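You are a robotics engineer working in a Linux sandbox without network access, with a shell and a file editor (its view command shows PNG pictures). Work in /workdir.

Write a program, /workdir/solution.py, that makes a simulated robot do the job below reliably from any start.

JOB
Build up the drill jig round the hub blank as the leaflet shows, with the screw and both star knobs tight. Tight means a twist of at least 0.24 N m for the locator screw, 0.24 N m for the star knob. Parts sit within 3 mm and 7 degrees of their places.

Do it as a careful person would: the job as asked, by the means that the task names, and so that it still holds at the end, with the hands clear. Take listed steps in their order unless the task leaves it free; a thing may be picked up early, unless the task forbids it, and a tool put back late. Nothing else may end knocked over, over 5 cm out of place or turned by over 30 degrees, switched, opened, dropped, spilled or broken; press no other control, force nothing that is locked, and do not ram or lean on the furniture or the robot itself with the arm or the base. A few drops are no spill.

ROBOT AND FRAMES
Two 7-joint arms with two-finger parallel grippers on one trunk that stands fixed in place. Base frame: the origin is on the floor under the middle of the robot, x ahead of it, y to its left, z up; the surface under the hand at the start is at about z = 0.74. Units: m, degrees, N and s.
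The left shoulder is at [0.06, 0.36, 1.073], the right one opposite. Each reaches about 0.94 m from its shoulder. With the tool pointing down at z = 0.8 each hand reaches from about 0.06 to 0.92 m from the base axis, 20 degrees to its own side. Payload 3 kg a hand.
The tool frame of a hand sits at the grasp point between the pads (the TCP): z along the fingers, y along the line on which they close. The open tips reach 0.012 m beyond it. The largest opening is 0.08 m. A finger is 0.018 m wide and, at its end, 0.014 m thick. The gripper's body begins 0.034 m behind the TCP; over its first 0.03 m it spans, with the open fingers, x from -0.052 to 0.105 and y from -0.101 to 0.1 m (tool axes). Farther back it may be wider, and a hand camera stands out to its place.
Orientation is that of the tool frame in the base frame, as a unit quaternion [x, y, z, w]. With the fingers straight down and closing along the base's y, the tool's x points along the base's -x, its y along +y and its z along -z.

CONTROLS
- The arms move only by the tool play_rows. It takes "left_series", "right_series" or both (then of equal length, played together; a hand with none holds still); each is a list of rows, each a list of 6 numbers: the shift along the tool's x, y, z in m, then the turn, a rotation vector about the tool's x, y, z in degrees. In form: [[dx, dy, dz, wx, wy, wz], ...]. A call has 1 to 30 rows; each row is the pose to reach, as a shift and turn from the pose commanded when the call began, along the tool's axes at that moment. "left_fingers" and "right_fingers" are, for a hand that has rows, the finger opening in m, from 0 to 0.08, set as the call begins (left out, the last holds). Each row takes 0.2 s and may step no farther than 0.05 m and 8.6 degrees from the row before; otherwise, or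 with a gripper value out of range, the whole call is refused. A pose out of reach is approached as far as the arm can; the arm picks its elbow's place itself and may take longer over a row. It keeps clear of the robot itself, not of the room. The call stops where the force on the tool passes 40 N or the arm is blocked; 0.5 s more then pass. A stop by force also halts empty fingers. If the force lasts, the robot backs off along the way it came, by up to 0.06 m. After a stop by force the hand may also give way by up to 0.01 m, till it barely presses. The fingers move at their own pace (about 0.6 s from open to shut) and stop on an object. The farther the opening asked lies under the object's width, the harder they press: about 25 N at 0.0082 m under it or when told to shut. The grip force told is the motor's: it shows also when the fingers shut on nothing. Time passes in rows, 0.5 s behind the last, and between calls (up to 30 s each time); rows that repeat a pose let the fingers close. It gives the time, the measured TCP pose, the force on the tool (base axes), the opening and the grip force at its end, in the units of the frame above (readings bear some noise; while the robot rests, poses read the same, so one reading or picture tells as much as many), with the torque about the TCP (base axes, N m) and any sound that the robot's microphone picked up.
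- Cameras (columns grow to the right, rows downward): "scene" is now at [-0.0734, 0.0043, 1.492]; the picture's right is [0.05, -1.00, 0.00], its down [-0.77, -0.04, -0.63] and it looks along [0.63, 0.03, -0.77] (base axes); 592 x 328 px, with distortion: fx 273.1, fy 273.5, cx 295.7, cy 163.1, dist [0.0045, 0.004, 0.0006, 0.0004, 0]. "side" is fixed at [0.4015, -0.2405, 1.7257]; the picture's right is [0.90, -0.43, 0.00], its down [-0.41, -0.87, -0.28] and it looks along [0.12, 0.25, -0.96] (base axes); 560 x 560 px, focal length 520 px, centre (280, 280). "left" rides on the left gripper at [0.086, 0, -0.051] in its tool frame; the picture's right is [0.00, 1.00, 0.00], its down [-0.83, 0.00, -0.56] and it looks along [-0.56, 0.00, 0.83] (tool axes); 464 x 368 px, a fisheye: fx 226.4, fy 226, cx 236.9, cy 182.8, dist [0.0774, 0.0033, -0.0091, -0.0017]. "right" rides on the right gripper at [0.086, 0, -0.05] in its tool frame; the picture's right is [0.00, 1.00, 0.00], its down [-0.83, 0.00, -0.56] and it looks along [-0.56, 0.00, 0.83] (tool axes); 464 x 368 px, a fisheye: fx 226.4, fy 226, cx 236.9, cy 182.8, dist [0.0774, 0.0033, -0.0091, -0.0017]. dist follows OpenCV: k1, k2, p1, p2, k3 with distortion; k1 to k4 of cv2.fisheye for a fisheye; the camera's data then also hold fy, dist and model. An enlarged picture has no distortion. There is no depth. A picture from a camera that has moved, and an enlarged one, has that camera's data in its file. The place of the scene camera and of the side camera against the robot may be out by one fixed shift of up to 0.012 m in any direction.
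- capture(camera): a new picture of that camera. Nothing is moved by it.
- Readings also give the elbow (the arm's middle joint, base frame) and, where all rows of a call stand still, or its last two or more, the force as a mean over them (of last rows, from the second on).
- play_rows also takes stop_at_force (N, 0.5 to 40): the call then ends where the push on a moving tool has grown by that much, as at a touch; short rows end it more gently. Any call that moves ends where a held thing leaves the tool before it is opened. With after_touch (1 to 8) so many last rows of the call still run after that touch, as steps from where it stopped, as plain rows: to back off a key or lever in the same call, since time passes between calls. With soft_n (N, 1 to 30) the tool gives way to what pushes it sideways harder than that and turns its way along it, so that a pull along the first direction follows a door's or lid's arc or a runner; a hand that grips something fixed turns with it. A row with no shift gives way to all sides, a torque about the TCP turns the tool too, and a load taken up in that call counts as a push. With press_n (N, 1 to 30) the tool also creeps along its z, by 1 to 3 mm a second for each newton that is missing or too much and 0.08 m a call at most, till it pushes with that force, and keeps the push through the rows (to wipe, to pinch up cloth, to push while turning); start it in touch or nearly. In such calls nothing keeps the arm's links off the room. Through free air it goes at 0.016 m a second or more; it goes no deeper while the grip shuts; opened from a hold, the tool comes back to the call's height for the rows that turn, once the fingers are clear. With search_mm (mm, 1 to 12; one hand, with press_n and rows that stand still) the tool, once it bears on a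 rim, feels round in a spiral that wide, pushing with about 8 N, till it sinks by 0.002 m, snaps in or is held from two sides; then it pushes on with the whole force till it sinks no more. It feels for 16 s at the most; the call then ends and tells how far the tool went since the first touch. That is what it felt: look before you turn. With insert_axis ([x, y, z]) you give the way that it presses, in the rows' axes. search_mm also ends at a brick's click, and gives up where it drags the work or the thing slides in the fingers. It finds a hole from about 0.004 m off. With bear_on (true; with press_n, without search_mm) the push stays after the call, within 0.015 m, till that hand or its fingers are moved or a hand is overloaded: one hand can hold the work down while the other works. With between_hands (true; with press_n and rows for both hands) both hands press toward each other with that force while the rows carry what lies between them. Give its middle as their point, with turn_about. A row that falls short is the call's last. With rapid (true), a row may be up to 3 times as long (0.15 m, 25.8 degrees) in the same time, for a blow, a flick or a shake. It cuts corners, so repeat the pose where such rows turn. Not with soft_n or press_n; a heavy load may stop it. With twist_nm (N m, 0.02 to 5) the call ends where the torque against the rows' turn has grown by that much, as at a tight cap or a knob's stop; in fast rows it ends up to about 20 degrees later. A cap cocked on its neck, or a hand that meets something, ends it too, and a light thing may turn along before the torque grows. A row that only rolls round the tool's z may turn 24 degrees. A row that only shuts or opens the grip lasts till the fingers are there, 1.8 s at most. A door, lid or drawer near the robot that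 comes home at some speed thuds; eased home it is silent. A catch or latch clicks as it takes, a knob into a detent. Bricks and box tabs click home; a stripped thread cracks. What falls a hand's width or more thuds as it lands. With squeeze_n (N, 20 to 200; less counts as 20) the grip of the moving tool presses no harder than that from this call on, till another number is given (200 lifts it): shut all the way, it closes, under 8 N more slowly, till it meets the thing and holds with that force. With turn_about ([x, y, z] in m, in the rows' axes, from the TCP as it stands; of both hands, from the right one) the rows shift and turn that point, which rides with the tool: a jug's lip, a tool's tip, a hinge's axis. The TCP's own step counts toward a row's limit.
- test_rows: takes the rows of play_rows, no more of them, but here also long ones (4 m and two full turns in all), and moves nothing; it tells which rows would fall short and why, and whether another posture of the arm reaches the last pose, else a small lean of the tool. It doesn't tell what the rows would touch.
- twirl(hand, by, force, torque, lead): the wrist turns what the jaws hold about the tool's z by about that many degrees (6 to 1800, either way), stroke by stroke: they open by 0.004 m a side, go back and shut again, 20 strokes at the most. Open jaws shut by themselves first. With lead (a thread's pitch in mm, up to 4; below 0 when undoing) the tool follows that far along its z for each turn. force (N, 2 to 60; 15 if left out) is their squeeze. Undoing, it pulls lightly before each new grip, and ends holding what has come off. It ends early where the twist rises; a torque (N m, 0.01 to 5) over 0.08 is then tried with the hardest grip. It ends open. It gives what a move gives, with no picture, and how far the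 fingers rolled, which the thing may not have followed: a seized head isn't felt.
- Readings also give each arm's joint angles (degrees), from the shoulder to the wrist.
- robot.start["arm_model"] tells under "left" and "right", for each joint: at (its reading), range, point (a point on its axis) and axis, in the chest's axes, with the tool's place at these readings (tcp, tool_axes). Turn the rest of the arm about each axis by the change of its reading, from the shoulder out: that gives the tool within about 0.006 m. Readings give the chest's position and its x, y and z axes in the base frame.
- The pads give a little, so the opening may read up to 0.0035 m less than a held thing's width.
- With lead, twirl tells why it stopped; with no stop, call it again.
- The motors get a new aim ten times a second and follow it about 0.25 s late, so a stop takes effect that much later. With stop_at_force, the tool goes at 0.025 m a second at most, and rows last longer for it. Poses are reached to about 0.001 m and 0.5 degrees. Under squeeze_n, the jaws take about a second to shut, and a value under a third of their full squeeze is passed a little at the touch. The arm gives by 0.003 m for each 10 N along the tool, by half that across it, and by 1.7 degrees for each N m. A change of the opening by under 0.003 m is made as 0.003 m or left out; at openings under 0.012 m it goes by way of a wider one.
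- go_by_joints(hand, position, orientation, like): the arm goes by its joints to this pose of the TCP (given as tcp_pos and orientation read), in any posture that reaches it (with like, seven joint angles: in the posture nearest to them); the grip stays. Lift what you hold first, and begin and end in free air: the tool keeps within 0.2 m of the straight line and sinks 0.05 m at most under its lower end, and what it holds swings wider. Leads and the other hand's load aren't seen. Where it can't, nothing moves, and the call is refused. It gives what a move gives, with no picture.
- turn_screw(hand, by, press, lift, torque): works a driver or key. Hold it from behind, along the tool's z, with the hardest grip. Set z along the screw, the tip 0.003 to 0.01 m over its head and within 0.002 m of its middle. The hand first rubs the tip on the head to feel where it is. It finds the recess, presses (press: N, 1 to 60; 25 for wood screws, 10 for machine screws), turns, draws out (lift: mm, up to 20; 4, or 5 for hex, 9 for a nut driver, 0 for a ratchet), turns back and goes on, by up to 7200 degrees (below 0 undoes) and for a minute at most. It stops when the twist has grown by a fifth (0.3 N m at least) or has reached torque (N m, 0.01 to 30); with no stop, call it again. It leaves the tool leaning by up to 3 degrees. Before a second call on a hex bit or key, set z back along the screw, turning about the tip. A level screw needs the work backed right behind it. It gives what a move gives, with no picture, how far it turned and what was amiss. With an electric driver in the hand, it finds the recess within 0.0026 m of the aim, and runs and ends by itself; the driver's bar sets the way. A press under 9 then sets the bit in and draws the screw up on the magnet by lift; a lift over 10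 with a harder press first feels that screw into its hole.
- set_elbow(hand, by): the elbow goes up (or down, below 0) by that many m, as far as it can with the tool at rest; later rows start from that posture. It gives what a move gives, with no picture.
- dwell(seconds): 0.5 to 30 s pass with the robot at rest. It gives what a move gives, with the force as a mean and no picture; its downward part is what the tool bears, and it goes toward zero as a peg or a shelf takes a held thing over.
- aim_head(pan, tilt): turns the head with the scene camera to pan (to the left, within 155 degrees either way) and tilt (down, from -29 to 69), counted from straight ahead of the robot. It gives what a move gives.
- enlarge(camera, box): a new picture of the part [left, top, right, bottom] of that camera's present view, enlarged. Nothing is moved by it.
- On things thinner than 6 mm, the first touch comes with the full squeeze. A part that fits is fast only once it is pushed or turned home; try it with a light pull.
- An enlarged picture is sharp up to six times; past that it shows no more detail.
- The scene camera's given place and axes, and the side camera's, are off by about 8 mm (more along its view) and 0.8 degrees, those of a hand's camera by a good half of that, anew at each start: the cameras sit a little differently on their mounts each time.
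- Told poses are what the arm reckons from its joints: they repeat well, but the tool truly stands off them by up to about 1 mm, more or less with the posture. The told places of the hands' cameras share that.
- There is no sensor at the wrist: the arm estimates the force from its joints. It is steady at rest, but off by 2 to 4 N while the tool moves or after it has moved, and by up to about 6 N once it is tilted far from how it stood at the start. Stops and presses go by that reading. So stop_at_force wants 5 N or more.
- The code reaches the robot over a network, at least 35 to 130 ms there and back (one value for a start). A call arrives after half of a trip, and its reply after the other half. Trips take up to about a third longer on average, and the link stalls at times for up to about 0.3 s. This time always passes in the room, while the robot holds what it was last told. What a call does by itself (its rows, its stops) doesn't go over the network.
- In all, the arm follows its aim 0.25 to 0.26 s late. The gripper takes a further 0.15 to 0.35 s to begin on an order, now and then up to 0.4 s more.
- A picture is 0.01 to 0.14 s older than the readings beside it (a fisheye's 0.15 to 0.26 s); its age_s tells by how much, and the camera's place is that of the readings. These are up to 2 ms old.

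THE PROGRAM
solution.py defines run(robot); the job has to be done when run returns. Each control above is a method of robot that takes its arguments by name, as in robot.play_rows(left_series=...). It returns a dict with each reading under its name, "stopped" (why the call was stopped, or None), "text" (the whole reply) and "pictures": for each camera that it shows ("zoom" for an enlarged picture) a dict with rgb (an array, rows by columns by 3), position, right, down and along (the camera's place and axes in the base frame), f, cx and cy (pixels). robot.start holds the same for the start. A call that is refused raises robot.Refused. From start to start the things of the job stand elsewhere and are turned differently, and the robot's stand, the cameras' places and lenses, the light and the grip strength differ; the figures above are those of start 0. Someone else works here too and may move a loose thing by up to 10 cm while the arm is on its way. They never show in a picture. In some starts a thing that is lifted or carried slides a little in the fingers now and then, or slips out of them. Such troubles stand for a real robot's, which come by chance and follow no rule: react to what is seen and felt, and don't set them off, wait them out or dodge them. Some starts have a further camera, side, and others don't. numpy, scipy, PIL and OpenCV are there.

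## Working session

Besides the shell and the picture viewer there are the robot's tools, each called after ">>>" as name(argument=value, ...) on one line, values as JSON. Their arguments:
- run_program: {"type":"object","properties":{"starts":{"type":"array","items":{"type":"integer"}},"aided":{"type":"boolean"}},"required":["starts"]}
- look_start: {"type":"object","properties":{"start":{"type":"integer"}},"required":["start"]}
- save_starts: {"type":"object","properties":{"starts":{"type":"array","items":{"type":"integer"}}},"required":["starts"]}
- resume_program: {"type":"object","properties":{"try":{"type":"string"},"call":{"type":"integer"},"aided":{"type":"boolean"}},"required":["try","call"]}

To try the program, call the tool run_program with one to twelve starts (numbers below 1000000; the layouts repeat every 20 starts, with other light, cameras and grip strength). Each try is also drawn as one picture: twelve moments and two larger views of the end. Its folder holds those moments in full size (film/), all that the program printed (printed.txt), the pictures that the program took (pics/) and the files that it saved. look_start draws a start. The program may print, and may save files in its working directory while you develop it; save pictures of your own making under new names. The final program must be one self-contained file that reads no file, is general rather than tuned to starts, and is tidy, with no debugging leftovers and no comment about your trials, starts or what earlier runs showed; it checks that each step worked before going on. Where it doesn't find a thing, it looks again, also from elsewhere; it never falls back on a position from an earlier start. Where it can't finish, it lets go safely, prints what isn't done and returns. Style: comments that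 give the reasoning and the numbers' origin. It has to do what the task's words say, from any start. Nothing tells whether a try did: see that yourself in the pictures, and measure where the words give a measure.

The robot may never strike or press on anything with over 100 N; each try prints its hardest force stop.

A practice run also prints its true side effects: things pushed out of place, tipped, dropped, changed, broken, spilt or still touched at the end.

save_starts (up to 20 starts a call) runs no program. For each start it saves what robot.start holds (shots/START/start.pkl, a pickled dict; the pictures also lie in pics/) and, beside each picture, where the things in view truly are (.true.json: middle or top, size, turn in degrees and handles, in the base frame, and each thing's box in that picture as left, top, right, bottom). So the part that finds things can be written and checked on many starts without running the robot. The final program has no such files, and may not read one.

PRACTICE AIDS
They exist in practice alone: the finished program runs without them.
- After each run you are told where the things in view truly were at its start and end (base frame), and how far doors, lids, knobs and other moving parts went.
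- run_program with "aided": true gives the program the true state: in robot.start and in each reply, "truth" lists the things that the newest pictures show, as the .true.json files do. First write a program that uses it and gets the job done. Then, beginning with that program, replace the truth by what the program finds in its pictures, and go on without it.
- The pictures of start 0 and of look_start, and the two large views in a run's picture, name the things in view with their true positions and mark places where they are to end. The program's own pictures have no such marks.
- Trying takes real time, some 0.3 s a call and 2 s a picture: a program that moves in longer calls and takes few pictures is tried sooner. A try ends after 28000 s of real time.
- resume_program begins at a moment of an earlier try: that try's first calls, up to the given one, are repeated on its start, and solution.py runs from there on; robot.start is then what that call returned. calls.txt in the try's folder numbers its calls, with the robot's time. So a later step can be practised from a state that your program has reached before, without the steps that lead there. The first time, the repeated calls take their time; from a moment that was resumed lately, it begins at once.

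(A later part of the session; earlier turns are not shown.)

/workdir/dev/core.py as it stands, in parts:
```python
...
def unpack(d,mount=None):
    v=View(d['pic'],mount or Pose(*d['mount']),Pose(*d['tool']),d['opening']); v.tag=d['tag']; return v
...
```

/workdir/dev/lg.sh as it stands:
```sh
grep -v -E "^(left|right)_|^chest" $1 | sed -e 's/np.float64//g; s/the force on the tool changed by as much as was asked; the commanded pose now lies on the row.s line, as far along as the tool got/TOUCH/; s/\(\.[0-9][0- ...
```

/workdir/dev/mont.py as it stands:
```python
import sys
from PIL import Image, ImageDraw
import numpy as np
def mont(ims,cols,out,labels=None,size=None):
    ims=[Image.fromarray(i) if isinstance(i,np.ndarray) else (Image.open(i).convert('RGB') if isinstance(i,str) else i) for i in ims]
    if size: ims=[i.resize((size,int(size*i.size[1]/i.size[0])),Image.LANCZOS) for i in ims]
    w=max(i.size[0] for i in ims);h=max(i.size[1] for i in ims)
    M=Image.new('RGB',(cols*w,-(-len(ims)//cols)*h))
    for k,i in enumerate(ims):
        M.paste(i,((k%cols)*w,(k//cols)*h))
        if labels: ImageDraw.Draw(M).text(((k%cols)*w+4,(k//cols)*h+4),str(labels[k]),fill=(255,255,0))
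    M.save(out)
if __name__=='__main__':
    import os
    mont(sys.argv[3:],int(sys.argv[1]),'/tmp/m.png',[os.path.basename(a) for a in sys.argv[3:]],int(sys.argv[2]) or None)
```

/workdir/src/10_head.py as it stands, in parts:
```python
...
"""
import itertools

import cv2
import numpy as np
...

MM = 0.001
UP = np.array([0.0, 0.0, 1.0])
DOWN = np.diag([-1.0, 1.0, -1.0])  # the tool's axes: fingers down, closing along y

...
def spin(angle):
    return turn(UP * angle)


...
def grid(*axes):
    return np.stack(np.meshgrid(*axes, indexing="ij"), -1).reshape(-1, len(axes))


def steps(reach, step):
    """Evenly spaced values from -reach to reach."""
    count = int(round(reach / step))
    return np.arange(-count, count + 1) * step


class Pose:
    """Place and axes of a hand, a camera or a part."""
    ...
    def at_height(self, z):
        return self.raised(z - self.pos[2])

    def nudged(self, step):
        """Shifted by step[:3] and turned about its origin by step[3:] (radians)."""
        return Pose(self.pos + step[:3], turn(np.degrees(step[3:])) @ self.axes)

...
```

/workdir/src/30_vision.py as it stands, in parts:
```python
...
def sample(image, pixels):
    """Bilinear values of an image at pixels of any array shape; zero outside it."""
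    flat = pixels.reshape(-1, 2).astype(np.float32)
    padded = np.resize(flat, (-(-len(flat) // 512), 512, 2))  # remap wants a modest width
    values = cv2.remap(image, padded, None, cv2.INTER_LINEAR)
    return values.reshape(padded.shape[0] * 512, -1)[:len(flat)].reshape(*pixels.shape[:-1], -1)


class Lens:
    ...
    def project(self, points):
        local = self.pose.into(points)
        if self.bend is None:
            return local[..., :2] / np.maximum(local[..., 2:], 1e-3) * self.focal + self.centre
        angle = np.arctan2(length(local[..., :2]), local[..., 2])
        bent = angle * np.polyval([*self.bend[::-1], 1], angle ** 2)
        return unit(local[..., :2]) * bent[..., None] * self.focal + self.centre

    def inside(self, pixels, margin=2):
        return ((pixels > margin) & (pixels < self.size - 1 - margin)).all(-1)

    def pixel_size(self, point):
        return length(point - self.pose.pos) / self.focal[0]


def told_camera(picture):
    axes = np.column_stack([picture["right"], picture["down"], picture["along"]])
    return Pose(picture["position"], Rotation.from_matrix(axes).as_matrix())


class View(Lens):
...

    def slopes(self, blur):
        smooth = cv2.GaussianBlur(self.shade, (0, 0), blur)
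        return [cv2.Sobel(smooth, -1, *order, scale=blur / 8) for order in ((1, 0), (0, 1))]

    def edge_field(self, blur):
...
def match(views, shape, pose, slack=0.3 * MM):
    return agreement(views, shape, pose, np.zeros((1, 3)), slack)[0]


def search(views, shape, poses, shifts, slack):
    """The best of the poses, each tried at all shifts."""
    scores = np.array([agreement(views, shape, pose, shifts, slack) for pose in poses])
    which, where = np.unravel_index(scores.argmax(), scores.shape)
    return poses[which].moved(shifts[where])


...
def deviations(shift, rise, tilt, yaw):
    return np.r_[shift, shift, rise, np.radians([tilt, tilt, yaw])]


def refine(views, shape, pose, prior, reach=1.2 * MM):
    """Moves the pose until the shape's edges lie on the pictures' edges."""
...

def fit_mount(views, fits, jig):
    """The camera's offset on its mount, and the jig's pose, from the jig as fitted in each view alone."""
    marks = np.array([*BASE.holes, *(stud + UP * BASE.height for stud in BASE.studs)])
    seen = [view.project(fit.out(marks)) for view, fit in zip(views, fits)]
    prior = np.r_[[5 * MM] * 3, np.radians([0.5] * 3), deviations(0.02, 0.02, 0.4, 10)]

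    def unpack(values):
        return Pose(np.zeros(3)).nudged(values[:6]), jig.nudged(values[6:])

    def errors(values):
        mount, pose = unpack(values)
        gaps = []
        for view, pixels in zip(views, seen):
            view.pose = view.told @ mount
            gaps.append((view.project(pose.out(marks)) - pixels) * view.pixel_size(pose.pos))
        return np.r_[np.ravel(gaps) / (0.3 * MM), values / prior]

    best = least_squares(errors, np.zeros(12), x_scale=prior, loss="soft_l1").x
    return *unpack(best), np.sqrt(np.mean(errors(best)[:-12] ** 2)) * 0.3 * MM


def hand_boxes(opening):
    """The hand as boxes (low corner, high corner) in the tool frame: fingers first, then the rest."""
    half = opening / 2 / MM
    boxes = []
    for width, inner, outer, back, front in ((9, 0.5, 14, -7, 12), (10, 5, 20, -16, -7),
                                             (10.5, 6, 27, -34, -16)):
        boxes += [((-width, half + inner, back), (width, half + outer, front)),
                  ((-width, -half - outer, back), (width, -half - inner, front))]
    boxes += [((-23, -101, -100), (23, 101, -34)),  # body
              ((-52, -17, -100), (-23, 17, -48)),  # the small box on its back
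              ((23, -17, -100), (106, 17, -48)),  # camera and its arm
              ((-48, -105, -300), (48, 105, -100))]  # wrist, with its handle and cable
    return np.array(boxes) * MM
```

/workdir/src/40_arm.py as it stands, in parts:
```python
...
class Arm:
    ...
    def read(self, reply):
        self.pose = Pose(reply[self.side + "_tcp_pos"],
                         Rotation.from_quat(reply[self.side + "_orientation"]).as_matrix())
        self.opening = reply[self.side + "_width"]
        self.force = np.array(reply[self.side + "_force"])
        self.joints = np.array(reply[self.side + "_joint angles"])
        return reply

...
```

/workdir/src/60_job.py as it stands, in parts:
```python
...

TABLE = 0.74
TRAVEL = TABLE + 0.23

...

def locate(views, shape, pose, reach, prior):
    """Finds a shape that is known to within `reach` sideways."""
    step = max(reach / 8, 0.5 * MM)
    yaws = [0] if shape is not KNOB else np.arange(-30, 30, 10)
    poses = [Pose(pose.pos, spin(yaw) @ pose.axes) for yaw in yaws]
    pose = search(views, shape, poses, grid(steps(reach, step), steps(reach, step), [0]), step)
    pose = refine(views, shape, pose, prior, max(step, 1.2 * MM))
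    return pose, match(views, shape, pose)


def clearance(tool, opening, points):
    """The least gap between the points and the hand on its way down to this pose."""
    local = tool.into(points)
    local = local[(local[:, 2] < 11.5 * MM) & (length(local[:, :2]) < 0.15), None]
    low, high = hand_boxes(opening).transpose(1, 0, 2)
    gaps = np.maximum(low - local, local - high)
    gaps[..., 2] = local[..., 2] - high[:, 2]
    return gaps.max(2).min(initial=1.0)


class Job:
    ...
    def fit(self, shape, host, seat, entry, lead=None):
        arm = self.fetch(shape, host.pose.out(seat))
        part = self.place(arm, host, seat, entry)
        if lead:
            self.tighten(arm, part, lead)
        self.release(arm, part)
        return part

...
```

>>> run_program(starts=[110,111,112,113,114,115,116,117,118,119], aided=true)

```text
start 110: the program ran to its end; ended at 68 s after 52 calls; force stops 0; side effects: none; picture: runs/009_start110/film.png
truly, at the start (base frame, m): jig base middle [0.535, 0.11, 0.783], turned -90.0 degrees; centre locator middle [0.295, 0.18, 0.753], turned -25.0 degrees; rest button middle [0.45, 0.256, 0.749], turned -109.0 degrees; rest button middle [0.445, 0.052, 0.749], turned -167.0 degrees; rest button middle [0.401, 0.164, 0.749], turned -89.0 degrees; hub blank middle [0.553, 0.307, 0.754], turned 98.0 degrees; bush plate middle [0.342, 0.346, 0.759], turned 79.0 degrees; spacer sleeve middle [0.383, 0.061, 0.761], turned -123.0 degrees; spacer sleeve middle [0.341, 0.176, 0.761], turned -100.0 degrees; large drill bush middle [0.448, -0.187, 0.751], turned -16.0 degrees; large drill bush middle [0.449, -0.142, 0.751], turned 23.0 degrees; small drill bush middle [0.644, -0.018, 0.751], turned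 -161.0 degrees; small drill bush middle [0.503, -0.15, 0.751], turned 85.0 degrees; locator screw middle [0.659, 0.052, 0.761], turned 3.0 degrees; star knob middle [0.397, 0.11, 0.751], turned 171.0 degrees; star knob middle [0.561, -0.197, 0.751], turned -150.0 degrees
truly, at the end (base frame, m): jig base middle [0.535, 0.11, 0.783], turned -90.0 degrees; centre locator middle [0.295, 0.18, 0.753], turned -25.0 degrees; rest button middle [0.45, 0.256, 0.749], turned -109.0 degrees; rest button middle [0.445, 0.052, 0.749], turned -167.0 degrees; rest button middle [0.401, 0.164, 0.749], turned -89.0 degrees; hub blank middle [0.553, 0.307, 0.754], turned 98.0 degrees; bush plate middle [0.342, 0.346, 0.759], turned 79.0 degrees; spacer sleeve middle [0.383, 0.061, 0.761], turned -123.0 degrees; spacer sleeve middle [0.341, 0.176, 0.761], turned -100.0 degrees; large drill bush middle [0.448, -0.187, 0.751], turned -16.0 degrees; large drill bush middle [0.449, -0.142, 0.751], turned 23.0 degrees; small drill bush middle [0.644, -0.018, 0.751], turned -161.0 degrees; small drill bush middle [0.503, -0.15, 0.751], turned 85.0 degrees; locator screw middle [0.659, 0.052, 0.761], turned 3.0 degrees; star knob middle [0.397, 0.11, 0.751], turned 171.0 degrees; star knob middle [0.561, -0.197, 0.751], turned -150.0 degrees

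start 111: the program ran to its end; ended at 67 s after 52 calls; force stops 0; side effects: none; picture: runs/009_start111/film.png
truly, at the start (base frame, m): jig base middle [0.635, 0.01, 0.783], turned -90.0 degrees; centre locator middle [0.486, 0.013, 0.753], turned -9.0 degrees; rest button middle [0.424, -0.121, 0.749], turned 113.0 degrees; rest button middle [0.729, 0.074, 0.749], turned 175.0 degrees; rest button middle [0.411, 0.022, 0.749], turned 90.0 degrees; hub blank middle [0.664, 0.194, 0.754], turned -177.0 degrees; bush plate middle [0.412, 0.159, 0.759], turned -77.0 degrees; spacer sleeve middle [0.614, -0.281, 0.761], turned -27.0 degrees; spacer sleeve middle [0.74, -0.045, 0.761], turned 99.0 degrees; large drill bush middle [0.725, -0.241, 0.751], turned -70.0 degrees; large drill bush middle [0.457, -0.195, 0.751], turned 96.0 degrees; small drill bush middle [0.567, 0.159, 0.751], turned 109.0 degrees; small drill bush middle [0.462, -0.065, 0.751], turned 48.0 degrees; locator screw middle [0.528, 0.043, 0.761], turned 64.0 degrees; star knob middle [0.538, -0.082, 0.751], turned -162.0 degrees; star knob middle [0.413, -0.037, 0.751], turned -4.0 degrees
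truly, at the end (base frame, m): jig base middle [0.635, 0.01, 0.783], turned -90.0 degrees; centre locator middle [0.486, 0.013, 0.753], turned -9.0 degrees; rest button middle [0.424, -0.121, 0.749], turned 113.0 degrees; rest button middle [0.729, 0.074, 0.749], turned 175.0 degrees; rest button middle [0.411, 0.022, 0.749], turned 90.0 degrees; hub blank middle [0.664, 0.194, 0.754], turned -177.0 degrees; bush plate middle [0.412, 0.159, 0.759], turned -77.0 degrees; spacer sleeve middle [0.614, -0.281, 0.761], turned -27.0 degrees; spacer sleeve middle [0.74, -0.045, 0.761], turned 99.0 degrees; large drill bush middle [0.725, -0.241, 0.751], turned -70.0 degrees; large drill bush middle [0.457, -0.195, 0.751], turned 96.0 degrees; small drill bush middle [0.567, 0.159, 0.751], turned 109.0 degrees; small drill bush middle [0.462, -0.065, 0.751], turned 48.0 degrees; locator screw middle [0.528, 0.043, 0.761], turned 64.0 degrees; star knob middle [0.538, -0.082, 0.751], turned -162.0 degrees; star knob middle [0.413, -0.037, 0.751], turned -4.0 degrees

start 112: the program ran to its end; ended at 67 s after 52 calls; force stops 0; side effects: none; picture: runs/009_start112/film.png
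truly, at the start (base frame, m): jig base middle [0.685, -0.04, 0.783], turned -90.0 degrees; centre locator middle [0.615, 0.094, 0.753], turned -1.0 degrees; rest button middle [0.724, -0.245, 0.755], turned -141.0 degrees; rest button middle [0.776, -0.191, 0.749], turned -78.0 degrees; rest button middle [0.76, -0.37, 0.749], turned 115.0 degrees; hub blank middle [0.725, 0.157, 0.754], turned 35.0 degrees; bush plate middle [0.505, 0.137, 0.759], turned -85.0 degrees; spacer sleeve middle [0.569, -0.14, 0.761], turned 26.0 degrees; spacer sleeve middle [0.711, -0.363, 0.761], turned -135.0 degrees; large drill bush middle [0.778, -0.323, 0.751], turned -129.0 degrees; large drill bush middle [0.514, -0.334, 0.751], turned -130.0 degrees; small drill bush middle [0.787, -0.06, 0.751], turned -127.0 degrees; small drill bush middle [0.514, -0.134, 0.751], turned 27.0 degrees; locator screw middle [0.453, -0.081, 0.761], turned 50.0 degrees; star knob middle [0.573, -0.018, 0.751], turned -118.0 degrees; star knob middle [0.459, 0.009, 0.751], turned -105.0 degrees
truly, at the end (base frame, m): jig base middle [0.685, -0.04, 0.783], turned -90.0 degrees; centre locator middle [0.615, 0.094, 0.753], turned -1.0 degrees; rest button middle [0.724, -0.245, 0.755], turned -141.0 degrees; rest button middle [0.776, -0.191, 0.749], turned -78.0 degrees; rest button middle [0.76, -0.37, 0.749], turned 115.0 degrees; hub blank middle [0.725, 0.157, 0.754], turned 35.0 degrees; bush plate middle [0.505, 0.137, 0.759], turned -85.0 degrees; spacer sleeve middle [0.569, -0.14, 0.761], turned 26.0 degrees; spacer sleeve middle [0.711, -0.363, 0.761], turned -135.0 degrees; large drill bush middle [0.778, -0.323, 0.751], turned -129.0 degrees; large drill bush middle [0.514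, -0.334, 0.751], turned -130.0 degrees; small drill bush middle [0.787, -0.06, 0.751], turned -127.0 degrees; small drill bush middle [0.514, -0.134, 0.751], turned 27.0 degrees; locator screw middle [0.453, -0.081, 0.761], turned 50.0 degrees; star knob middle [0.573, -0.018, 0.751], turned -118.0 degrees; star knob middle [0.459, 0.009, 0.751], turned -105.0 degrees

start 113: the program ran to its end; ended at 68 s after 52 calls; force stops 0; side effects: none; picture: runs/009_start113/film.png
truly, at the start (base frame, m): jig base middle [0.535, 0.06, 0.783], turned -90.0 degrees; centre locator middle [0.457, 0.203, 0.753], turned 107.0 degrees; rest button middle [0.519, -0.274, 0.749], turned -155.0 degrees; rest button middle [0.518, -0.226, 0.749], turned 151.0 degrees; rest button middle [0.416, 0.125, 0.749], turned 157.0 degrees; hub blank middle [0.612, 0.226, 0.754], turned 2.0 degrees; bush plate middle [0.318, 0.256, 0.759], turned -125.0 degrees; spacer sleeve middle [0.563, -0.2, 0.761], turned 154.0 degrees; spacer sleeve middle [0.293, -0.1, 0.761], turned -94.0 degrees; large drill bush middle [0.646, 0.009, 0.751], turned -66.0 degrees; large drill bush middle [0.642, -0.046, 0.751], turned 163.0 degrees; small drill bush middle [0.37, -0.083, 0.751], turned 165.0 degrees; small drill bush middle [0.435, -0.034, 0.751], turned -70.0 degrees; locator screw middle [0.412, 0.04, 0.761], turned 97.0 degrees; star knob middle [0.314, 0.082, 0.751], turned -172.0 degrees; star knob middle [0.666, -0.174, 0.751], turned 156.0 degrees
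truly, at the end (base frame, m): jig base middle [0.535, 0.06, 0.783], turned -90.0 degrees; centre locator middle [0.457, 0.203, 0.753], turned 107.0 degrees; rest button middle [0.519, -0.274, 0.749], turned -155.0 degrees; rest button middle [0.518, -0.226, 0.749], turned 151.0 degrees; rest button middle [0.416, 0.125, 0.749], turned 157.0 degrees; hub blank middle [0.612, 0.226, 0.754], turned 2.0 degrees; bush plate middle [0.318, 0.256, 0.759], turned -125.0 degrees; spacer sleeve middle [0.563, -0.2, 0.761], turned 154.0 degrees; spacer sleeve middle [0.293, -0.1, 0.761], turned -94.0 degrees; large drill bush middle [0.646, 0.009, 0.751], turned -66.0 degrees; large drill bush middle [0.642, -0.046, 0.751], turned 163.0 degrees; small drill bush middle [0.37, -0.083, 0.751], turned 165.0 degrees; small drill bush middle [0.435, -0.034, 0.751], turned -70.0 degrees; locator screw middle [0.412, 0.04, 0.761], turned 97.0 degrees; star knob middle [0.314, 0.082, 0.751], turned -172.0 degrees; star knob middle [0.666, -0.174, 0.751], turned 156.0 degrees

start 114: the program ran to its end; ended at 68 s after 52 calls; force stops 0; side effects: none; picture: runs/009_start114/film.png
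truly, at the start (base frame, m): jig base middle [0.535, -0.04, 0.783], turned -90.0 degrees; centre locator middle [0.318, -0.135, 0.753], turned -36.0 degrees; rest button middle [0.612, 0.085, 0.749], turned 135.0 degrees; rest button middle [0.479, -0.298, 0.749], turned 64.0 degrees; rest button middle [0.597, -0.318, 0.749], turned -52.0 degrees; hub blank middle [0.567, 0.204, 0.754], turned -62.0 degrees; bush plate middle [0.347, 0.113, 0.759], turned -91.0 degrees; spacer sleeve middle [0.441, 0.094, 0.761], turned 65.0 degrees; spacer sleeve middle [0.408, -0.126, 0.761], turned 174.0 degrees; large drill bush middle [0.41, -0.321, 0.751], turned 119.0 degrees; large drill bush middle [0.268, -0.161, 0.751], turned 28.0 degrees; small drill bush middle [0.638, 0.015, 0.751], turned -115.0 degrees; small drill bush middle [0.28, -0.068, 0.751], turned 162.0 degrees; locator screw middle [0.419, -0.016, 0.761], turned 178.0 degrees; star knob middle [0.355, -0.015, 0.751], turned -38.0 degrees; star knob middle [0.535, -0.355, 0.751], turned -111.0 degrees
truly, at the end (base frame, m): jig base middle [0.535, -0.04, 0.783], turned -90.0 degrees; centre locator middle [0.318, -0.135, 0.753], turned -36.0 degrees; rest button middle [0.612, 0.085, 0.749], turned 135.0 degrees; rest button middle [0.479, -0.298, 0.749], turned 64.0 degrees; rest button middle [0.597, -0.318, 0.749], turned -52.0 degrees; hub blank middle [0.567, 0.204, 0.754], turned -62.0 degrees; bush plate middle [0.347, 0.113, 0.759], turned -91.0 degrees; spacer sleeve middle [0.441, 0.094, 0.761], turned 65.0 degrees; spacer sleeve middle [0.408, -0.126, 0.761], turned 174.0 degrees; large drill bush middle [0.41, -0.321, 0.751], turned 119.0 degrees; large drill bush middle [0.268,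 -0.161, 0.751], turned 28.0 degrees; small drill bush middle [0.638, 0.015, 0.751], turned -115.0 degrees; small drill bush middle [0.28, -0.068, 0.751], turned 162.0 degrees; locator screw middle [0.419, -0.016, 0.761], turned 178.0 degrees; star knob middle [0.355, -0.015, 0.751], turned -38.0 degrees; star knob middle [0.535, -0.355, 0.751], turned -111.0 degrees

start 115: the program ran to its end; ended at 70 s after 52 calls; force stops 0; side effects: none; picture: runs/009_start115/film.png
truly, at the start (base frame, m): jig base middle [0.585, 0.01, 0.783], turned -90.0 degrees; centre locator middle [0.447, 0.07, 0.753], turned 39.0 degrees; rest button middle [0.441, -0.036, 0.749], turned 66.0 degrees; rest button middle [0.402, 0.013, 0.749], turned 156.0 degrees; rest button middle [0.683, -0.019, 0.749], turned -73.0 degrees; hub blank middle [0.61, 0.191, 0.754], turned 174.0 degrees; bush plate middle [0.395, 0.221, 0.759], turned 105.0 degrees; spacer sleeve middle [0.707, -0.288, 0.761], turned 118.0 degrees; spacer sleeve middle [0.484, -0.056, 0.761], turned 72.0 degrees; large drill bush middle [0.712, -0.113, 0.751], turned 63.0 degrees; large drill bush middle [0.58, -0.308, 0.751], turned 67.0 degrees; small drill bush middle [0.476, -0.251, 0.751], turned -36.0 degrees; small drill bush middle [0.5, 0.069, 0.751], turned 168.0 degrees; locator screw middle [0.366, 0.094, 0.761], turned -70.0 degrees; star knob middle [0.325, -0.046, 0.751], turned -60.0 degrees; star knob middle [0.407, -0.098, 0.751], turned 156.0 degrees
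truly, at the end (base frame, m): jig base middle [0.585, 0.01, 0.783], turned -90.0 degrees; centre locator middle [0.447, 0.07, 0.753], turned 39.0 degrees; rest button middle [0.441, -0.036, 0.749], turned 66.0 degrees; rest button middle [0.402, 0.013, 0.749], turned 156.0 degrees; rest button middle [0.683, -0.019, 0.749], turned -73.0 degrees; hub blank middle [0.61, 0.191, 0.754], turned 174.0 degrees; bush plate middle [0.395, 0.221, 0.759], turned 105.0 degrees; spacer sleeve middle [0.707, -0.288, 0.761], turned 118.0 degrees; spacer sleeve middle [0.484, -0.056, 0.761], turned 72.0 degrees; large drill bush middle [0.712, -0.113, 0.751], turned 63.0 degrees; large drill bush middle [0.58, -0.308, 0.751], turned 67.0 degrees; small drill bush middle [0.476, -0.251, 0.751], turned -36.0 degrees; small drill bush middle [0.5, 0.069, 0.751], turned 168.0 degrees; locator screw middle [0.366, 0.094, 0.761], turned -70.0 degrees; star knob middle [0.325, -0.046, 0.751], turned -60.0 degrees; star knob middle [0.407, -0.098, 0.751], turned 156.0 degrees

start 116: the program ran to its end; ended at 70 s after 52 calls; force stops 0; side effects: none; picture: runs/009_start116/film.png
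truly, at the start (base frame, m): jig base middle [0.585, 0.11, 0.783], turned -90.0 degrees; centre locator middle [0.52, 0.241, 0.753], turned 84.0 degrees; rest button middle [0.682, -0.154, 0.749], turned 28.0 degrees; rest button middle [0.49, 0.087, 0.749], turned 10.0 degrees; rest button middle [0.571, 0.289, 0.749], turned -114.0 degrees; hub blank middle [0.701, 0.337, 0.754], turned -170.0 degrees; bush plate middle [0.391, 0.286, 0.759], turned -89.0 degrees; spacer sleeve middle [0.539, -0.168, 0.761], turned -113.0 degrees; spacer sleeve middle [0.588, -0.224, 0.761], turned 101.0 degrees; large drill bush middle [0.421, -0.002, 0.751], turned -115.0 degrees; large drill bush middle [0.406, 0.098, 0.751], turned 159.0 degrees; small drill bush middle [0.484, 0.024, 0.751], turned 32.0 degrees; small drill bush middle [0.489, 0.136, 0.751], turned 50.0 degrees; locator screw middle [0.481, 0.233, 0.761], turned -75.0 degrees; star knob middle [0.684, 0.103, 0.751], turned -1.0 degrees; star knob middle [0.351, 0.1, 0.751], turned 31.0 degrees
truly, at the end (base frame, m): jig base middle [0.585, 0.11, 0.783], turned -90.0 degrees; centre locator middle [0.52, 0.241, 0.753], turned 84.0 degrees; rest button middle [0.682, -0.154, 0.749], turned 28.0 degrees; rest button middle [0.49, 0.087, 0.749], turned 10.0 degrees; rest button middle [0.571, 0.289, 0.749], turned -114.0 degrees; hub blank middle [0.701, 0.337, 0.754], turned -170.0 degrees; bush plate middle [0.391, 0.286, 0.759], turned -89.0 degrees; spacer sleeve middle [0.539, -0.168, 0.761], turned -113.0 degrees; spacer sleeve middle [0.588, -0.224, 0.761], turned 101.0 degrees; large drill bush middle [0.421, -0.002, 0.751], turned -115.0 degrees; large drill bush middle [0.406, 0.098, 0.751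], turned 159.0 degrees; small drill bush middle [0.484, 0.024, 0.751], turned 32.0 degrees; small drill bush middle [0.489, 0.136, 0.751], turned 50.0 degrees; locator screw middle [0.481, 0.233, 0.761], turned -75.0 degrees; star knob middle [0.684, 0.103, 0.751], turned -1.0 degrees; star knob middle [0.351, 0.1, 0.751], turned 31.0 degrees

start 117: the program ran to its end; ended at 71 s after 52 calls; force stops 0; side effects: none; picture: runs/009_start117/film.png
truly, at the start (base frame, m): jig base middle [0.585, 0.06, 0.783], turned -90.0 degrees; centre locator middle [0.533, 0.182, 0.753], turned -106.0 degrees; rest button middle [0.743, -0.176, 0.749], turned 127.0 degrees; rest button middle [0.357, 0.046, 0.749], turned -10.0 degrees; rest button middle [0.635, -0.187, 0.749], turned 175.0 degrees; hub blank middle [0.63, 0.249, 0.754], turned 152.0 degrees; bush plate middle [0.377, 0.189, 0.759], turned 126.0 degrees; spacer sleeve middle [0.677, 0.12, 0.761], turned 27.0 degrees; spacer sleeve middle [0.448, -0.027, 0.761], turned 28.0 degrees; large drill bush middle [0.728, -0.227, 0.751], turned 70.0 degrees; large drill bush middle [0.58, -0.217, 0.751], turned 110.0 degrees; small drill bush middle [0.711, 0.065, 0.751], turned -25.0 degrees; small drill bush middle [0.4, -0.041, 0.751], turned 49.0 degrees; locator screw middle [0.72, 0.121, 0.761], turned 150.0 degrees; star knob middle [0.451, 0.043, 0.751], turned 173.0 degrees; star knob middle [0.404, -0.137, 0.751], turned -148.0 degrees
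truly, at the end (base frame, m): jig base middle [0.585, 0.06, 0.783], turned -90.0 degrees; centre locator middle [0.533, 0.182, 0.753], turned -106.0 degrees; rest button middle [0.743, -0.176, 0.749], turned 127.0 degrees; rest button middle [0.357, 0.046, 0.749], turned -10.0 degrees; rest button middle [0.635, -0.187, 0.749], turned 175.0 degrees; hub blank middle [0.63, 0.249, 0.754], turned 152.0 degrees; bush plate middle [0.377, 0.189, 0.759], turned 126.0 degrees; spacer sleeve middle [0.677, 0.12, 0.761], turned 27.0 degrees; spacer sleeve middle [0.448, -0.027, 0.761], turned 28.0 degrees; large drill bush middle [0.728, -0.227, 0.751], turned 70.0 degrees; large drill bush middle [0.58, -0.217, 0.751], turned 110.0 degrees; small drill bush middle [0.711, 0.065, 0.751], turned -25.0 degrees; small drill bush middle [0.4, -0.041, 0.751], turned 49.0 degrees; locator screw middle [0.72, 0.121, 0.761], turned 150.0 degrees; star knob middle [0.451, 0.043, 0.751], turned 173.0 degrees; star knob middle [0.404, -0.137, 0.751], turned -148.0 degrees

start 118: the program ran to its end; ended at 70 s after 52 calls; force stops 0; side effects: none; picture: runs/009_start118/film.png
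truly, at the start (base frame, m): jig base middle [0.635, 0.01, 0.783], turned -90.0 degrees; centre locator middle [0.606, 0.165, 0.753], turned 73.0 degrees; rest button middle [0.477, -0.217, 0.749], turned -161.0 degrees; rest button middle [0.808, -0.246, 0.749], turned 29.0 degrees; rest button middle [0.46, -0.293, 0.749], turned 78.0 degrees; hub blank middle [0.685, 0.267, 0.754], turned -12.0 degrees; bush plate middle [0.432, 0.163, 0.759], turned 115.0 degrees; spacer sleeve middle [0.496, 0.034, 0.761], turned -10.0 degrees; spacer sleeve middle [0.492, -0.018, 0.761], turned 41.0 degrees; large drill bush middle [0.725, -0.088, 0.751], turned -10.0 degrees; large drill bush middle [0.733, -0.309, 0.751], turned 165.0 degrees; small drill bush middle [0.673, -0.298, 0.751], turned -10.0 degrees; small drill bush middle [0.685, -0.259, 0.751], turned 48.0 degrees; locator screw middle [0.509, -0.092, 0.761], turned -42.0 degrees; star knob middle [0.389, -0.076, 0.751], turned 172.0 degrees; star knob middle [0.456, -0.103, 0.751], turned -7.0 degrees
truly, at the end (base frame, m): jig base middle [0.635, 0.01, 0.783], turned -90.0 degrees; centre locator middle [0.606, 0.165, 0.753], turned 73.0 degrees; rest button middle [0.477, -0.217, 0.749], turned -161.0 degrees; rest button middle [0.808, -0.246, 0.749], turned 29.0 degrees; rest button middle [0.46, -0.293, 0.749], turned 78.0 degrees; hub blank middle [0.685, 0.267, 0.754], turned -12.0 degrees; bush plate middle [0.432, 0.163, 0.759], turned 115.0 degrees; spacer sleeve middle [0.496, 0.034, 0.761], turned -10.0 degrees; spacer sleeve middle [0.492, -0.018, 0.761], turned 41.0 degrees; large drill bush middle [0.725, -0.088, 0.751], turned -10.0 degrees; large drill bush middle [0.733, -0.309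, 0.751], turned 165.0 degrees; small drill bush middle [0.673, -0.298, 0.751], turned -10.0 degrees; small drill bush middle [0.685, -0.259, 0.751], turned 48.0 degrees; locator screw middle [0.509, -0.092, 0.761], turned -42.0 degrees; star knob middle [0.389, -0.076, 0.751], turned 172.0 degrees; star knob middle [0.456, -0.103, 0.751], turned -7.0 degrees

start 119: the program ran to its end; ended at 67 s after 52 calls; force stops 0; side effects: none; picture: runs/009_start119/film.png
truly, at the start (base frame, m): jig base middle [0.635, 0.06, 0.783], turned -90.0 degrees; centre locator middle [0.535, 0.159, 0.753], turned -120.0 degrees; rest button middle [0.466, -0.215, 0.749], turned -111.0 degrees; rest button middle [0.641, -0.202, 0.749], turned -145.0 degrees; rest button middle [0.598, -0.224, 0.749], turned 103.0 degrees; hub blank middle [0.688, 0.294, 0.754], turned 56.0 degrees; bush plate middle [0.43, 0.245, 0.759], turned 93.0 degrees; spacer sleeve middle [0.547, 0.09, 0.761], turned -179.0 degrees; spacer sleeve middle [0.467, 0.017, 0.761], turned 124.0 degrees; large drill bush middle [0.414, -0.003, 0.751], turned 74.0 degrees; large drill bush middle [0.414, 0.056, 0.751], turned 3.0 degrees; small drill bush middle [0.72, -0.216, 0.751], turned -2.0 degrees; small drill bush middle [0.53, 0.045, 0.751], turned -128.0 degrees; locator screw middle [0.534, -0.022, 0.761], turned 178.0 degrees; star knob middle [0.412, -0.061, 0.751], turned 173.0 degrees; star knob middle [0.461, 0.113, 0.751], turned 60.0 degrees
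truly, at the end (base frame, m): jig base middle [0.635, 0.06, 0.783], turned -90.0 degrees; centre locator middle [0.535, 0.159, 0.753], turned -120.0 degrees; rest button middle [0.466, -0.215, 0.749], turned -111.0 degrees; rest button middle [0.641, -0.202, 0.749], turned -145.0 degrees; rest button middle [0.598, -0.224, 0.749], turned 103.0 degrees; hub blank middle [0.688, 0.294, 0.754], turned 56.0 degrees; bush plate middle [0.43, 0.245, 0.759], turned 93.0 degrees; spacer sleeve middle [0.547, 0.09, 0.761], turned -179.0 degrees; spacer sleeve middle [0.467, 0.017, 0.761], turned 124.0 degrees; large drill bush middle [0.414, -0.003, 0.751], turned 74.0 degrees; large drill bush middle [0.414, 0.056, 0.751], turned 3.0 degrees; small drill bush middle [0.72, -0.216, 0.751], turned -2.0 degrees; small drill bush middle [0.53, 0.045, 0.751], turned -128.0 degrees; locator screw middle [0.534, -0.022, 0.761], turned 178.0 degrees; star knob middle [0.412, -0.061, 0.751], turned 173.0 degrees; star knob middle [0.461, 0.113, 0.751], turned 60.0 degrees
```

```bash
cd /workdir; cat >> dev/core.py <<'E'
def load_start(s):
    f=glob.glob(f'/workdir/runs/00[89]_start{100+s}/views.pkl')[0]
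    return [unpack(d) for d in pickle.load(open(f,'rb'))]
E
cat > /tmp/a.py <<'E'
exec(open('/workdir/dev/core.py').read())
mont([load_start(s)[0].rgb for s in range(20)],5,'/tmp/m.png',size=280,labels=range(20))
E
python3 /tmp/a.py
```

```text
(no output)
```

View /tmp/m.png

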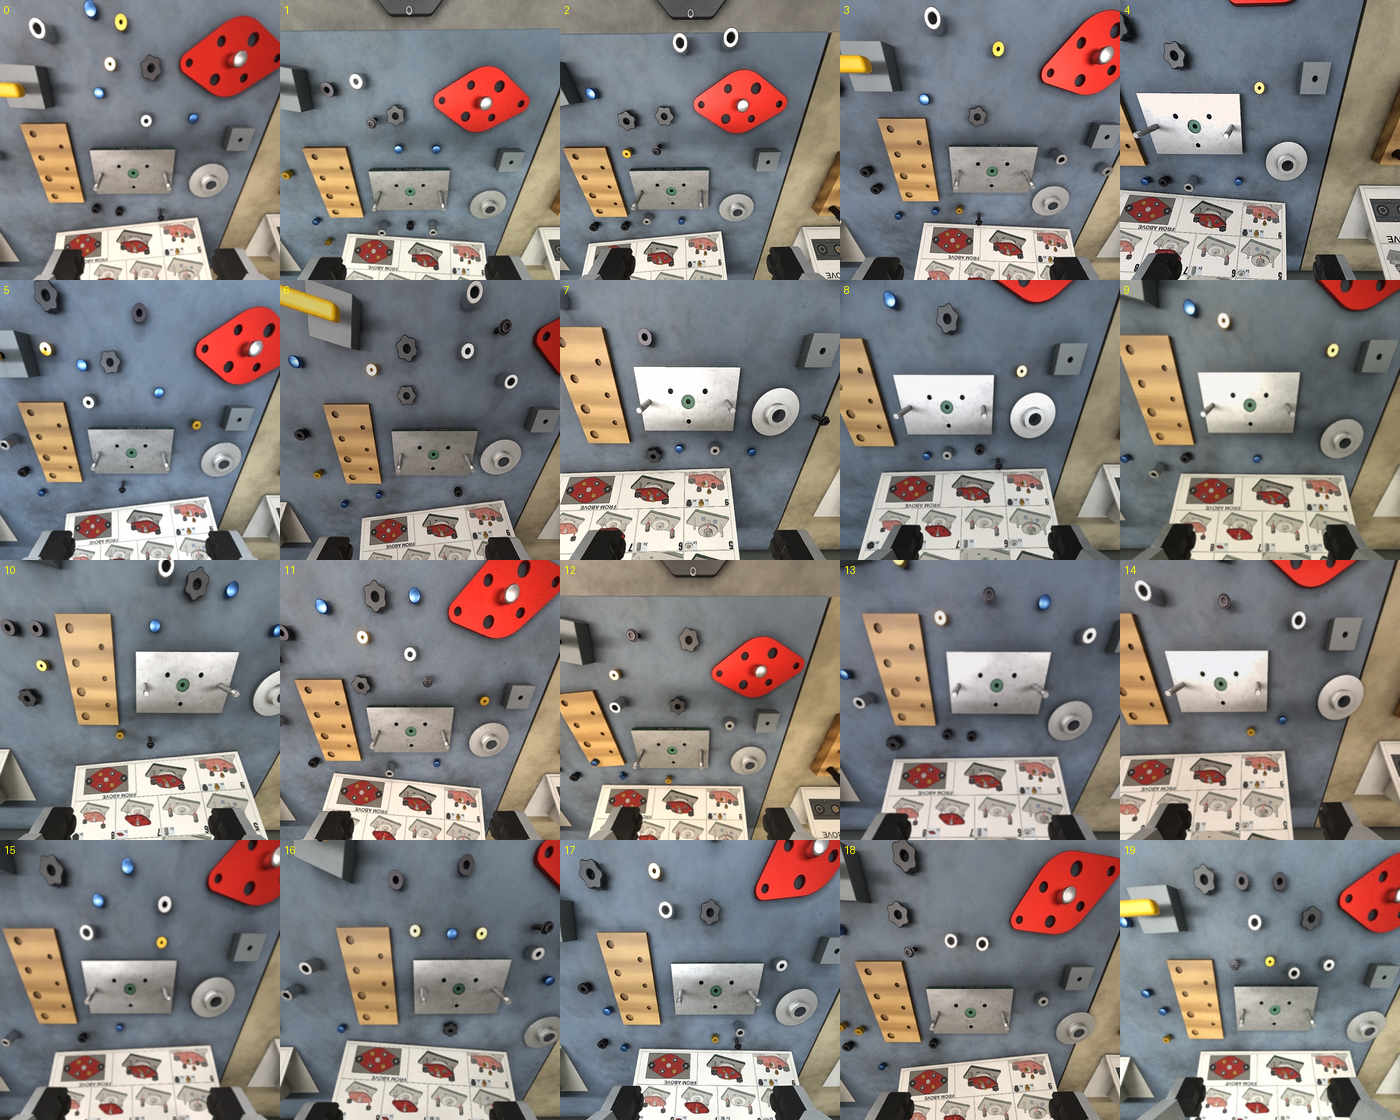

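```bash
cd /workdir; python3 - <<'E'
s=open('src/30_vision.py').read()
s=s.replace('''    def slopes(self, blur):
        smooth = cv2.GaussianBlur(self.shade, (0, 0), blur)
        return [cv2.Sobel(smooth, -1, *order, scale=blur / 8) for order in ((1, 0), (0, 1))]
''','''    @cached_property
    def colours(self):
        """Warmth, greenness and lightness of each pixel against the bench top's, as logarithms.

        The colour cast changes from picture to picture. The bench top serves as
        the reference because it is the bluest large surface in sight.
        """
        logs = np.log(cv2.GaussianBlur(self.rgb.astype(np.float32), (0, 0), 1.2) + 8)
        colours = logs @ np.array([[1, -0.5, 1 / 3], [0, 1, 1 / 3], [-1, -0.5, 1 / 3]], np.float32)
        some = colours[::4, ::4].reshape(-1, 3)
        bench = some[abs(some[:, 0] - np.percentile(some[:, 0], 12)) < 0.08]
        return colours - np.median(bench, 0)

    def slopes(self, blur):
        smooth = cv2.GaussianBlur(self.shade, (0, 0), blur)
        return [cv2.Sobel(smooth, -1, *order, scale=blur / 8) for order in ((1, 0), (0, 1))]

    def from_above(self, image, area, height):
        """The image as it lies on a level plane, in the cells of an Area."""
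        pixels = self.project(area.points(height))
        return sample(image, pixels), self.inside(pixels, 4)
''')
s=s.replace('''def told_camera(picture):''','''class Area:
    """A rectangle of the bench, cut into square cells."""

    def __init__(self, low, high, cell):
        self.low, self.cell = np.array(low[:2]), cell
        self.shape = tuple(np.ceil((np.array(high[:2]) - self.low) / cell).astype(int))

    def place(self, cells, height):
        cells = np.asarray(cells)
        return np.concatenate([self.low + cells * self.cell, np.broadcast_to(height, cells.shape[:-1])[..., None]], -1)

    def points(self, height):
        return self.place(np.moveaxis(np.indices(self.shape), 0, -1), height)

    def cells(self, points):
        cells = np.round((points[:, :2] - self.low) / self.cell).astype(int)
        return tuple(cells[((cells >= 0) & (cells < self.shape)).all(1)].T)


def told_camera(picture):''')
s=s.replace('''    def pixel_size(self, point):''','''    def on_level(self, pixels, height):
        """Where the rays of an enlarged picture's pixels meet a level plane."""
        rays = np.c_[(np.reshape(pixels, (-1, 2)) - self.centre) / self.focal, np.ones(np.size(pixels) // 2)]
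        rays = rays @ self.pose.axes.T
        return self.pose.pos + rays * (height - self.pose.pos[2]) / np.minimum(rays[:, 2:], -0.3)

    def pixel_size(self, point):''')
i=s.index('def fit_mount')
j=s.index('def hand_boxes')
s=s[:i]+'''def locate(views, shape, pose, reach, prior, yaws=(0,)):
    """Finds a shape whose place is known to within `reach` sideways; gives its pose and its match."""
    step = max(reach / 6, 0.5 * MM)
    poses = [Pose(pose.pos, spin(yaw) @ pose.axes) for yaw in yaws]
    pose = search(views, shape, poses, grid(steps(reach, step), steps(reach, step), [0]), step)
    pose = refine(views, shape, pose, prior, max(step, 1.2 * MM))
    return pose, match(views, shape, pose)


def fit_mount(views, fits, jig):
    """The camera's offset on its mount, and the jig's pose, from the jig as fitted in each view alone."""
    marks = np.array([*BASE.holes, *(stud + UP * BASE.height for stud in BASE.studs)])
    seen = [view.project(fit.out(marks)) for view, fit in zip(views, fits)]
    prior = np.r_[[5 * MM] * 3, np.radians([0.5] * 3), deviations(0.02, 0.02, 0.4, 10)]

    def unpack(values):
        return Pose(np.zeros(3)).nudged(values[:6]), jig.nudged(values[6:])

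    def errors(values):
        mount, pose = unpack(values)
        gaps = []
        for view, pixels in zip(views, seen):
            view.pose = view.told @ mount
            gaps.append((view.project(pose.out(marks)) - pixels) * view.pixel_size(pose.pos))
        return np.r_[np.ravel(gaps) / (0.3 * MM), values / prior]

    best = least_squares(errors, np.zeros(12), x_scale=prior, loss="soft_l1").x
    return *unpack(best), np.sqrt(np.mean(errors(best)[:-12] ** 2)) * 0.3 * MM


'''+s[j:]
open('src/30_vision.py','w').write(s)
s=open('src/10_head.py').read()
s=s.replace("import itertools\n","import itertools\nfrom functools import cached_property\n")
s=s.replace("MM = 0.001\n","MM = 0.001\nTABLE = 0.74  # the bench top, as the task gives it\n")
open('src/10_head.py','w').write(s)
s=open('src/60_job.py').read()
i=s.index('def locate('); j=s.index('def clearance')
s=s[:i]+s[j:]
s=s.replace("TABLE = 0.74\n","")
open('src/60_job.py','w').write(s)
E
cat > /tmp/a.py <<'E'
exec(open('/workdir/dev/core.py').read())
import time
T=pickle.load(open('alltruth.pkl','rb'))
out={}
for s in range(20):
    t0=time.time()
    V=load_start(s); v=V[0]; B=np.array([t for t in T[s] if t['name']=='jig base'][0]['centre']); B[2]=.74
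    c=v.colours; m=(c[...,1]>0.12)&(c[...,0]<0.5)
    lab,n=ndimage.label(m); res=[]
    for i in range(1,n+1):
        px=np.argwhere(lab==i)[:,::-1]; p=v.on_level(px.mean(0),TABLE+.018)[0]
        size=np.sqrt(len(px))*v.pixel_size(p)
        if 0.01<size<0.035:
            cand=[locate([v],BASE,Pose([*p[:2],TABLE]),0.009,deviations(.005,.008,.3,4),np.arange(a-90,a+90,4)) for a in (0,180)]
            res+=[(f,q,size) for q,f in cand]
    res.sort(key=lambda r:-r[0]); jig=res[0][1].at_height(TABLE)
    print(s,[round(r[0],2) for r in res[:3]],((res[0][1].pos-B)*1e3).round(1),round(jig.yaw,1),round(res[0][2]*1e3),end=' | ')
    jig=Pose(jig.pos,spin(jig.yaw))
    for side in ('left','right'):
        vs=[x for x in V if x.tag==side+' cal']
        j=jig
        for reach in (0.02,0.003):
            fits=[locate([x],BASE,j,reach,deviations(.01,.008 if reach>.01 else .002,.5,3)) for x in vs]
            mount,j,e=fit_mount(vs,[f[0] for f in fits],jig)
            print('%.2f/%.2f'%(min(f[1] for f in fits),e*1e3),end=' ')
        print(((j.pos-B)*1e3).round(1),round(j.yaw,1),(mount.pos*1e3).round(0),end=' | '); out[s,side]=(mount.pos,mount.axes,j.pos,j.axes)
        jig=j
    print(round(time.time()-t0))
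pickle.dump(out,open('dev/mounts.pkl','wb'))
E
python3 /tmp/a.py 2>&1 | sed 's/np.float64//g'
```

```text
0 [(0.74), (0.56), (0.14)] [ 3.3  3.9 -2.2] 0.4 20 | 0.79/0.11 0.79/0.12 [-0.1 -0.3 -0.6] -0.1 [-5. -1. -3.] | 0.74/0.26 0.75/0.27 [-0.  -0.5  0.1] 0.1 [-2.  2. 14.] | 3
1 [(0.7), (0.52), (0.14)] [-0.4 -3.8  6.1] 0.7 20 | 0.81/0.17 0.81/0.17 [0.7 0.  0.4] 0.0 [ 3. -2.  5.] | 0.79/0.10 0.79/0.10 [0.5 0.9 0.7] -0.2 [ 1.  3. -2.] | 3
2 [(0.73), (0.55), (0.17)] [ 0.2 -0.7 -0.4] 0.5 20 | 0.81/0.11 0.81/0.10 [-0.6 -0.2 -0.2] -0.1 [-1.  2.  0.] | 0.82/0.07 0.82/0.07 [ 0.   0.  -0.1] 0.0 [-2.  3. -4.] | 3
3 [(0.72), (0.54), (0.15)] [-7.7 -2.9  7. ] -0.2 21 | 0.84/0.21 0.84/0.21 [-1.8  0.8 -1.1] 0.9 [ 1. -1. 11.] | 0.81/0.14 0.81/0.13 [-0.6  0.8 -0.2] 0.7 [-4.  3. -2.] | 2
4 [(0.86), (0.68)] [ 2.4 -6.9 -0.1] -0.5 23 | 0.82/0.16 0.82/0.16 [-0.2  0.1 -0.5] 0.0 [ 8. -3. -0.] | 0.81/0.11 0.80/0.11 [-0.5  0.3  0.1] 0.2 [-0. -0. -3.] | 2
5 [(0.72), (0.54), (0.1)] [1.4 0.4 0.5] 0.1 20 | 0.77/0.09 0.77/0.09 [-0.5  0.7 -0.7] -0.6 [ 0. -0. -1.] | 0.82/0.33 0.82/0.33 [ 1.5 -0.3 -1. ] 0.3 [-3. -5.  7.] | 2
6 [(0.73), (0.55), (0.16)] [3.4 0.8 2.9] 0.1 21 | 0.80/0.14 0.80/0.14 [-0.9  1.1 -1. ] -0.2 [ 1. -4.  1.] | 0.80/0.17 0.80/0.17 [-0.3 -0.3  1.1] 0.1 [ 4.  5. -5.] | 3
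7 [(0.88), (0.69), (0.2)] [-7.2 -2.7  5.4] -0.2 23 | 0.82/0.16 0.82/0.17 [-0.1 -0.3 -0.2] 0.1 [1. 5. 9.] | 0.81/0.14 0.81/0.14 [-0.8 -0.1 -0.6] 0.2 [-2. -3. -5.] | 2
8 [(0.89), (0.71)] [ 6.2  3.6 -4.5] -0.1 22 | 0.83/0.13 0.83/0.13 [ 0.9 -0.1 -0.4] -0.2 [-4.  2. -5.] | 0.82/0.15 0.82/0.15 [-1.1  0.5 -0.2] 0.0 [-2. -2. -3.] | 2
9 [(0.85), (0.66), (0.15)] [ 1.4  0.8 -3.6] -0.1 21 | 0.83/0.13 0.82/0.13 [ 0.8  0.1 -0.5] 0.0 [ 2.  2. -3.] | 0.79/0.12 0.79/0.12 [ 0.4 -0.3 -0.6] -0.1 [-0.  1.  5.] | 2
10 [(0.82), (0.63)] [-1.   2.5 -1.1] -0.3 23 | 0.81/0.14 0.81/0.13 [-0.7 -0.4 -0.6] -0.1 [-1.  1.  1.] | 0.78/0.17 0.78/0.18 [-0.4 -0.8 -1.5] -0.1 [-2.  1. -8.] | 2
11 [(0.75), (0.57), (0.12)] [-2.5 -0.8  2.3] -0.0 21 | 0.80/0.15 0.80/0.15 [ 0.2 -0.3 -0.7] -0.2 [-1. -1.  4.] | 0.76/0.12 0.76/0.12 [-0.  -0.5 -0.6] -0.1 [-5. -2. -4.] | 2
12 [(0.73), (0.55), (0.14)] [ 4.3  1.9 -8. ] -0.3 19 | 0.81/0.20 0.81/0.20 [ 0.4  0.2 -0.3] -0.1 [-1. -2. -9.] | 0.79/0.15 0.79/0.15 [ 0.7 -0.3 -0.1] 0.0 [-0.  0. -2.] | 3
13 [(0.83), (0.65)] [-1.9  2.2  4.8] -0.2 23 | 0.79/0.19 0.79/0.19 [-0.9  0.6 -0.6] 0.1 [ 0. -2.  5.] | 0.81/0.09 0.81/0.09 [-0.6  0.9  0.4] 0.5 [ 0. -1. -2.] | 2
14 [(0.86), (0.67)] [-1.8 -5.4 -2.6] -0.0 22 | 0.79/0.21 0.80/0.21 [-0.1  0.1  0.1] -0.2 [ 2.  4. -3.] | 0.82/0.14 0.82/0.13 [-0.4  0.2  0.5] 0.1 [0. 2. 9.] | 2
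15 [(0.72), (0.54)] [-4.2  1.1  2.4] 0.1 21 | 0.77/0.18 0.77/0.18 [-0.3  1.5  1.5] -0.4 [2. 3. 2.] | 0.74/0.13 0.74/0.13 [ 1.   0.4 -0.4] -0.3 [1. 2. 1.] | 2
16 [(0.68), (0.5)] [-7.4 -3.2  9.4] 0.4 22 | 0.79/0.14 0.79/0.14 [-0.3 -0.3 -0.1] 0.0 [ 3. -3. 12.] | 0.83/0.12 0.82/0.12 [-1.   0.3 -0.4] 0.3 [-4.  6.  7.] | 2
17 [(0.72), (0.53)] [ 2.1  3.1 -4.5] 0.2 22 | 0.80/0.09 0.80/0.09 [ 0.2 -0.1 -0.8] 0.0 [-4.  0. -3.] | 0.81/0.10 0.81/0.10 [-1.  -0.7 -0.8] -0.1 [ 0. -0.  5.] | 2
18 [(0.74), (0.56), (0.09)] [ 0.9 -0.8  2.7] 0.1 21 | 0.80/0.17 0.80/0.18 [ 1.   0.7 -0.1] 0.2 [-1.  0.  3.] | 0.76/0.12 0.76/0.13 [ 0.  -0.3  0.1] 0.2 [ 3. -6.  3.] | 2
19 [(0.67), (0.5)] [ -0.9   4.7 -10. ] 0.0 20 | 0.78/0.11 0.78/0.11 [-0.4  1.1  0.1] -0.2 [-5.  5. -9.] | 0.81/0.14 0.81/0.14 [-0.7  0.6 -0. ] -0.1 [-4. -3.  3.] | 2
```

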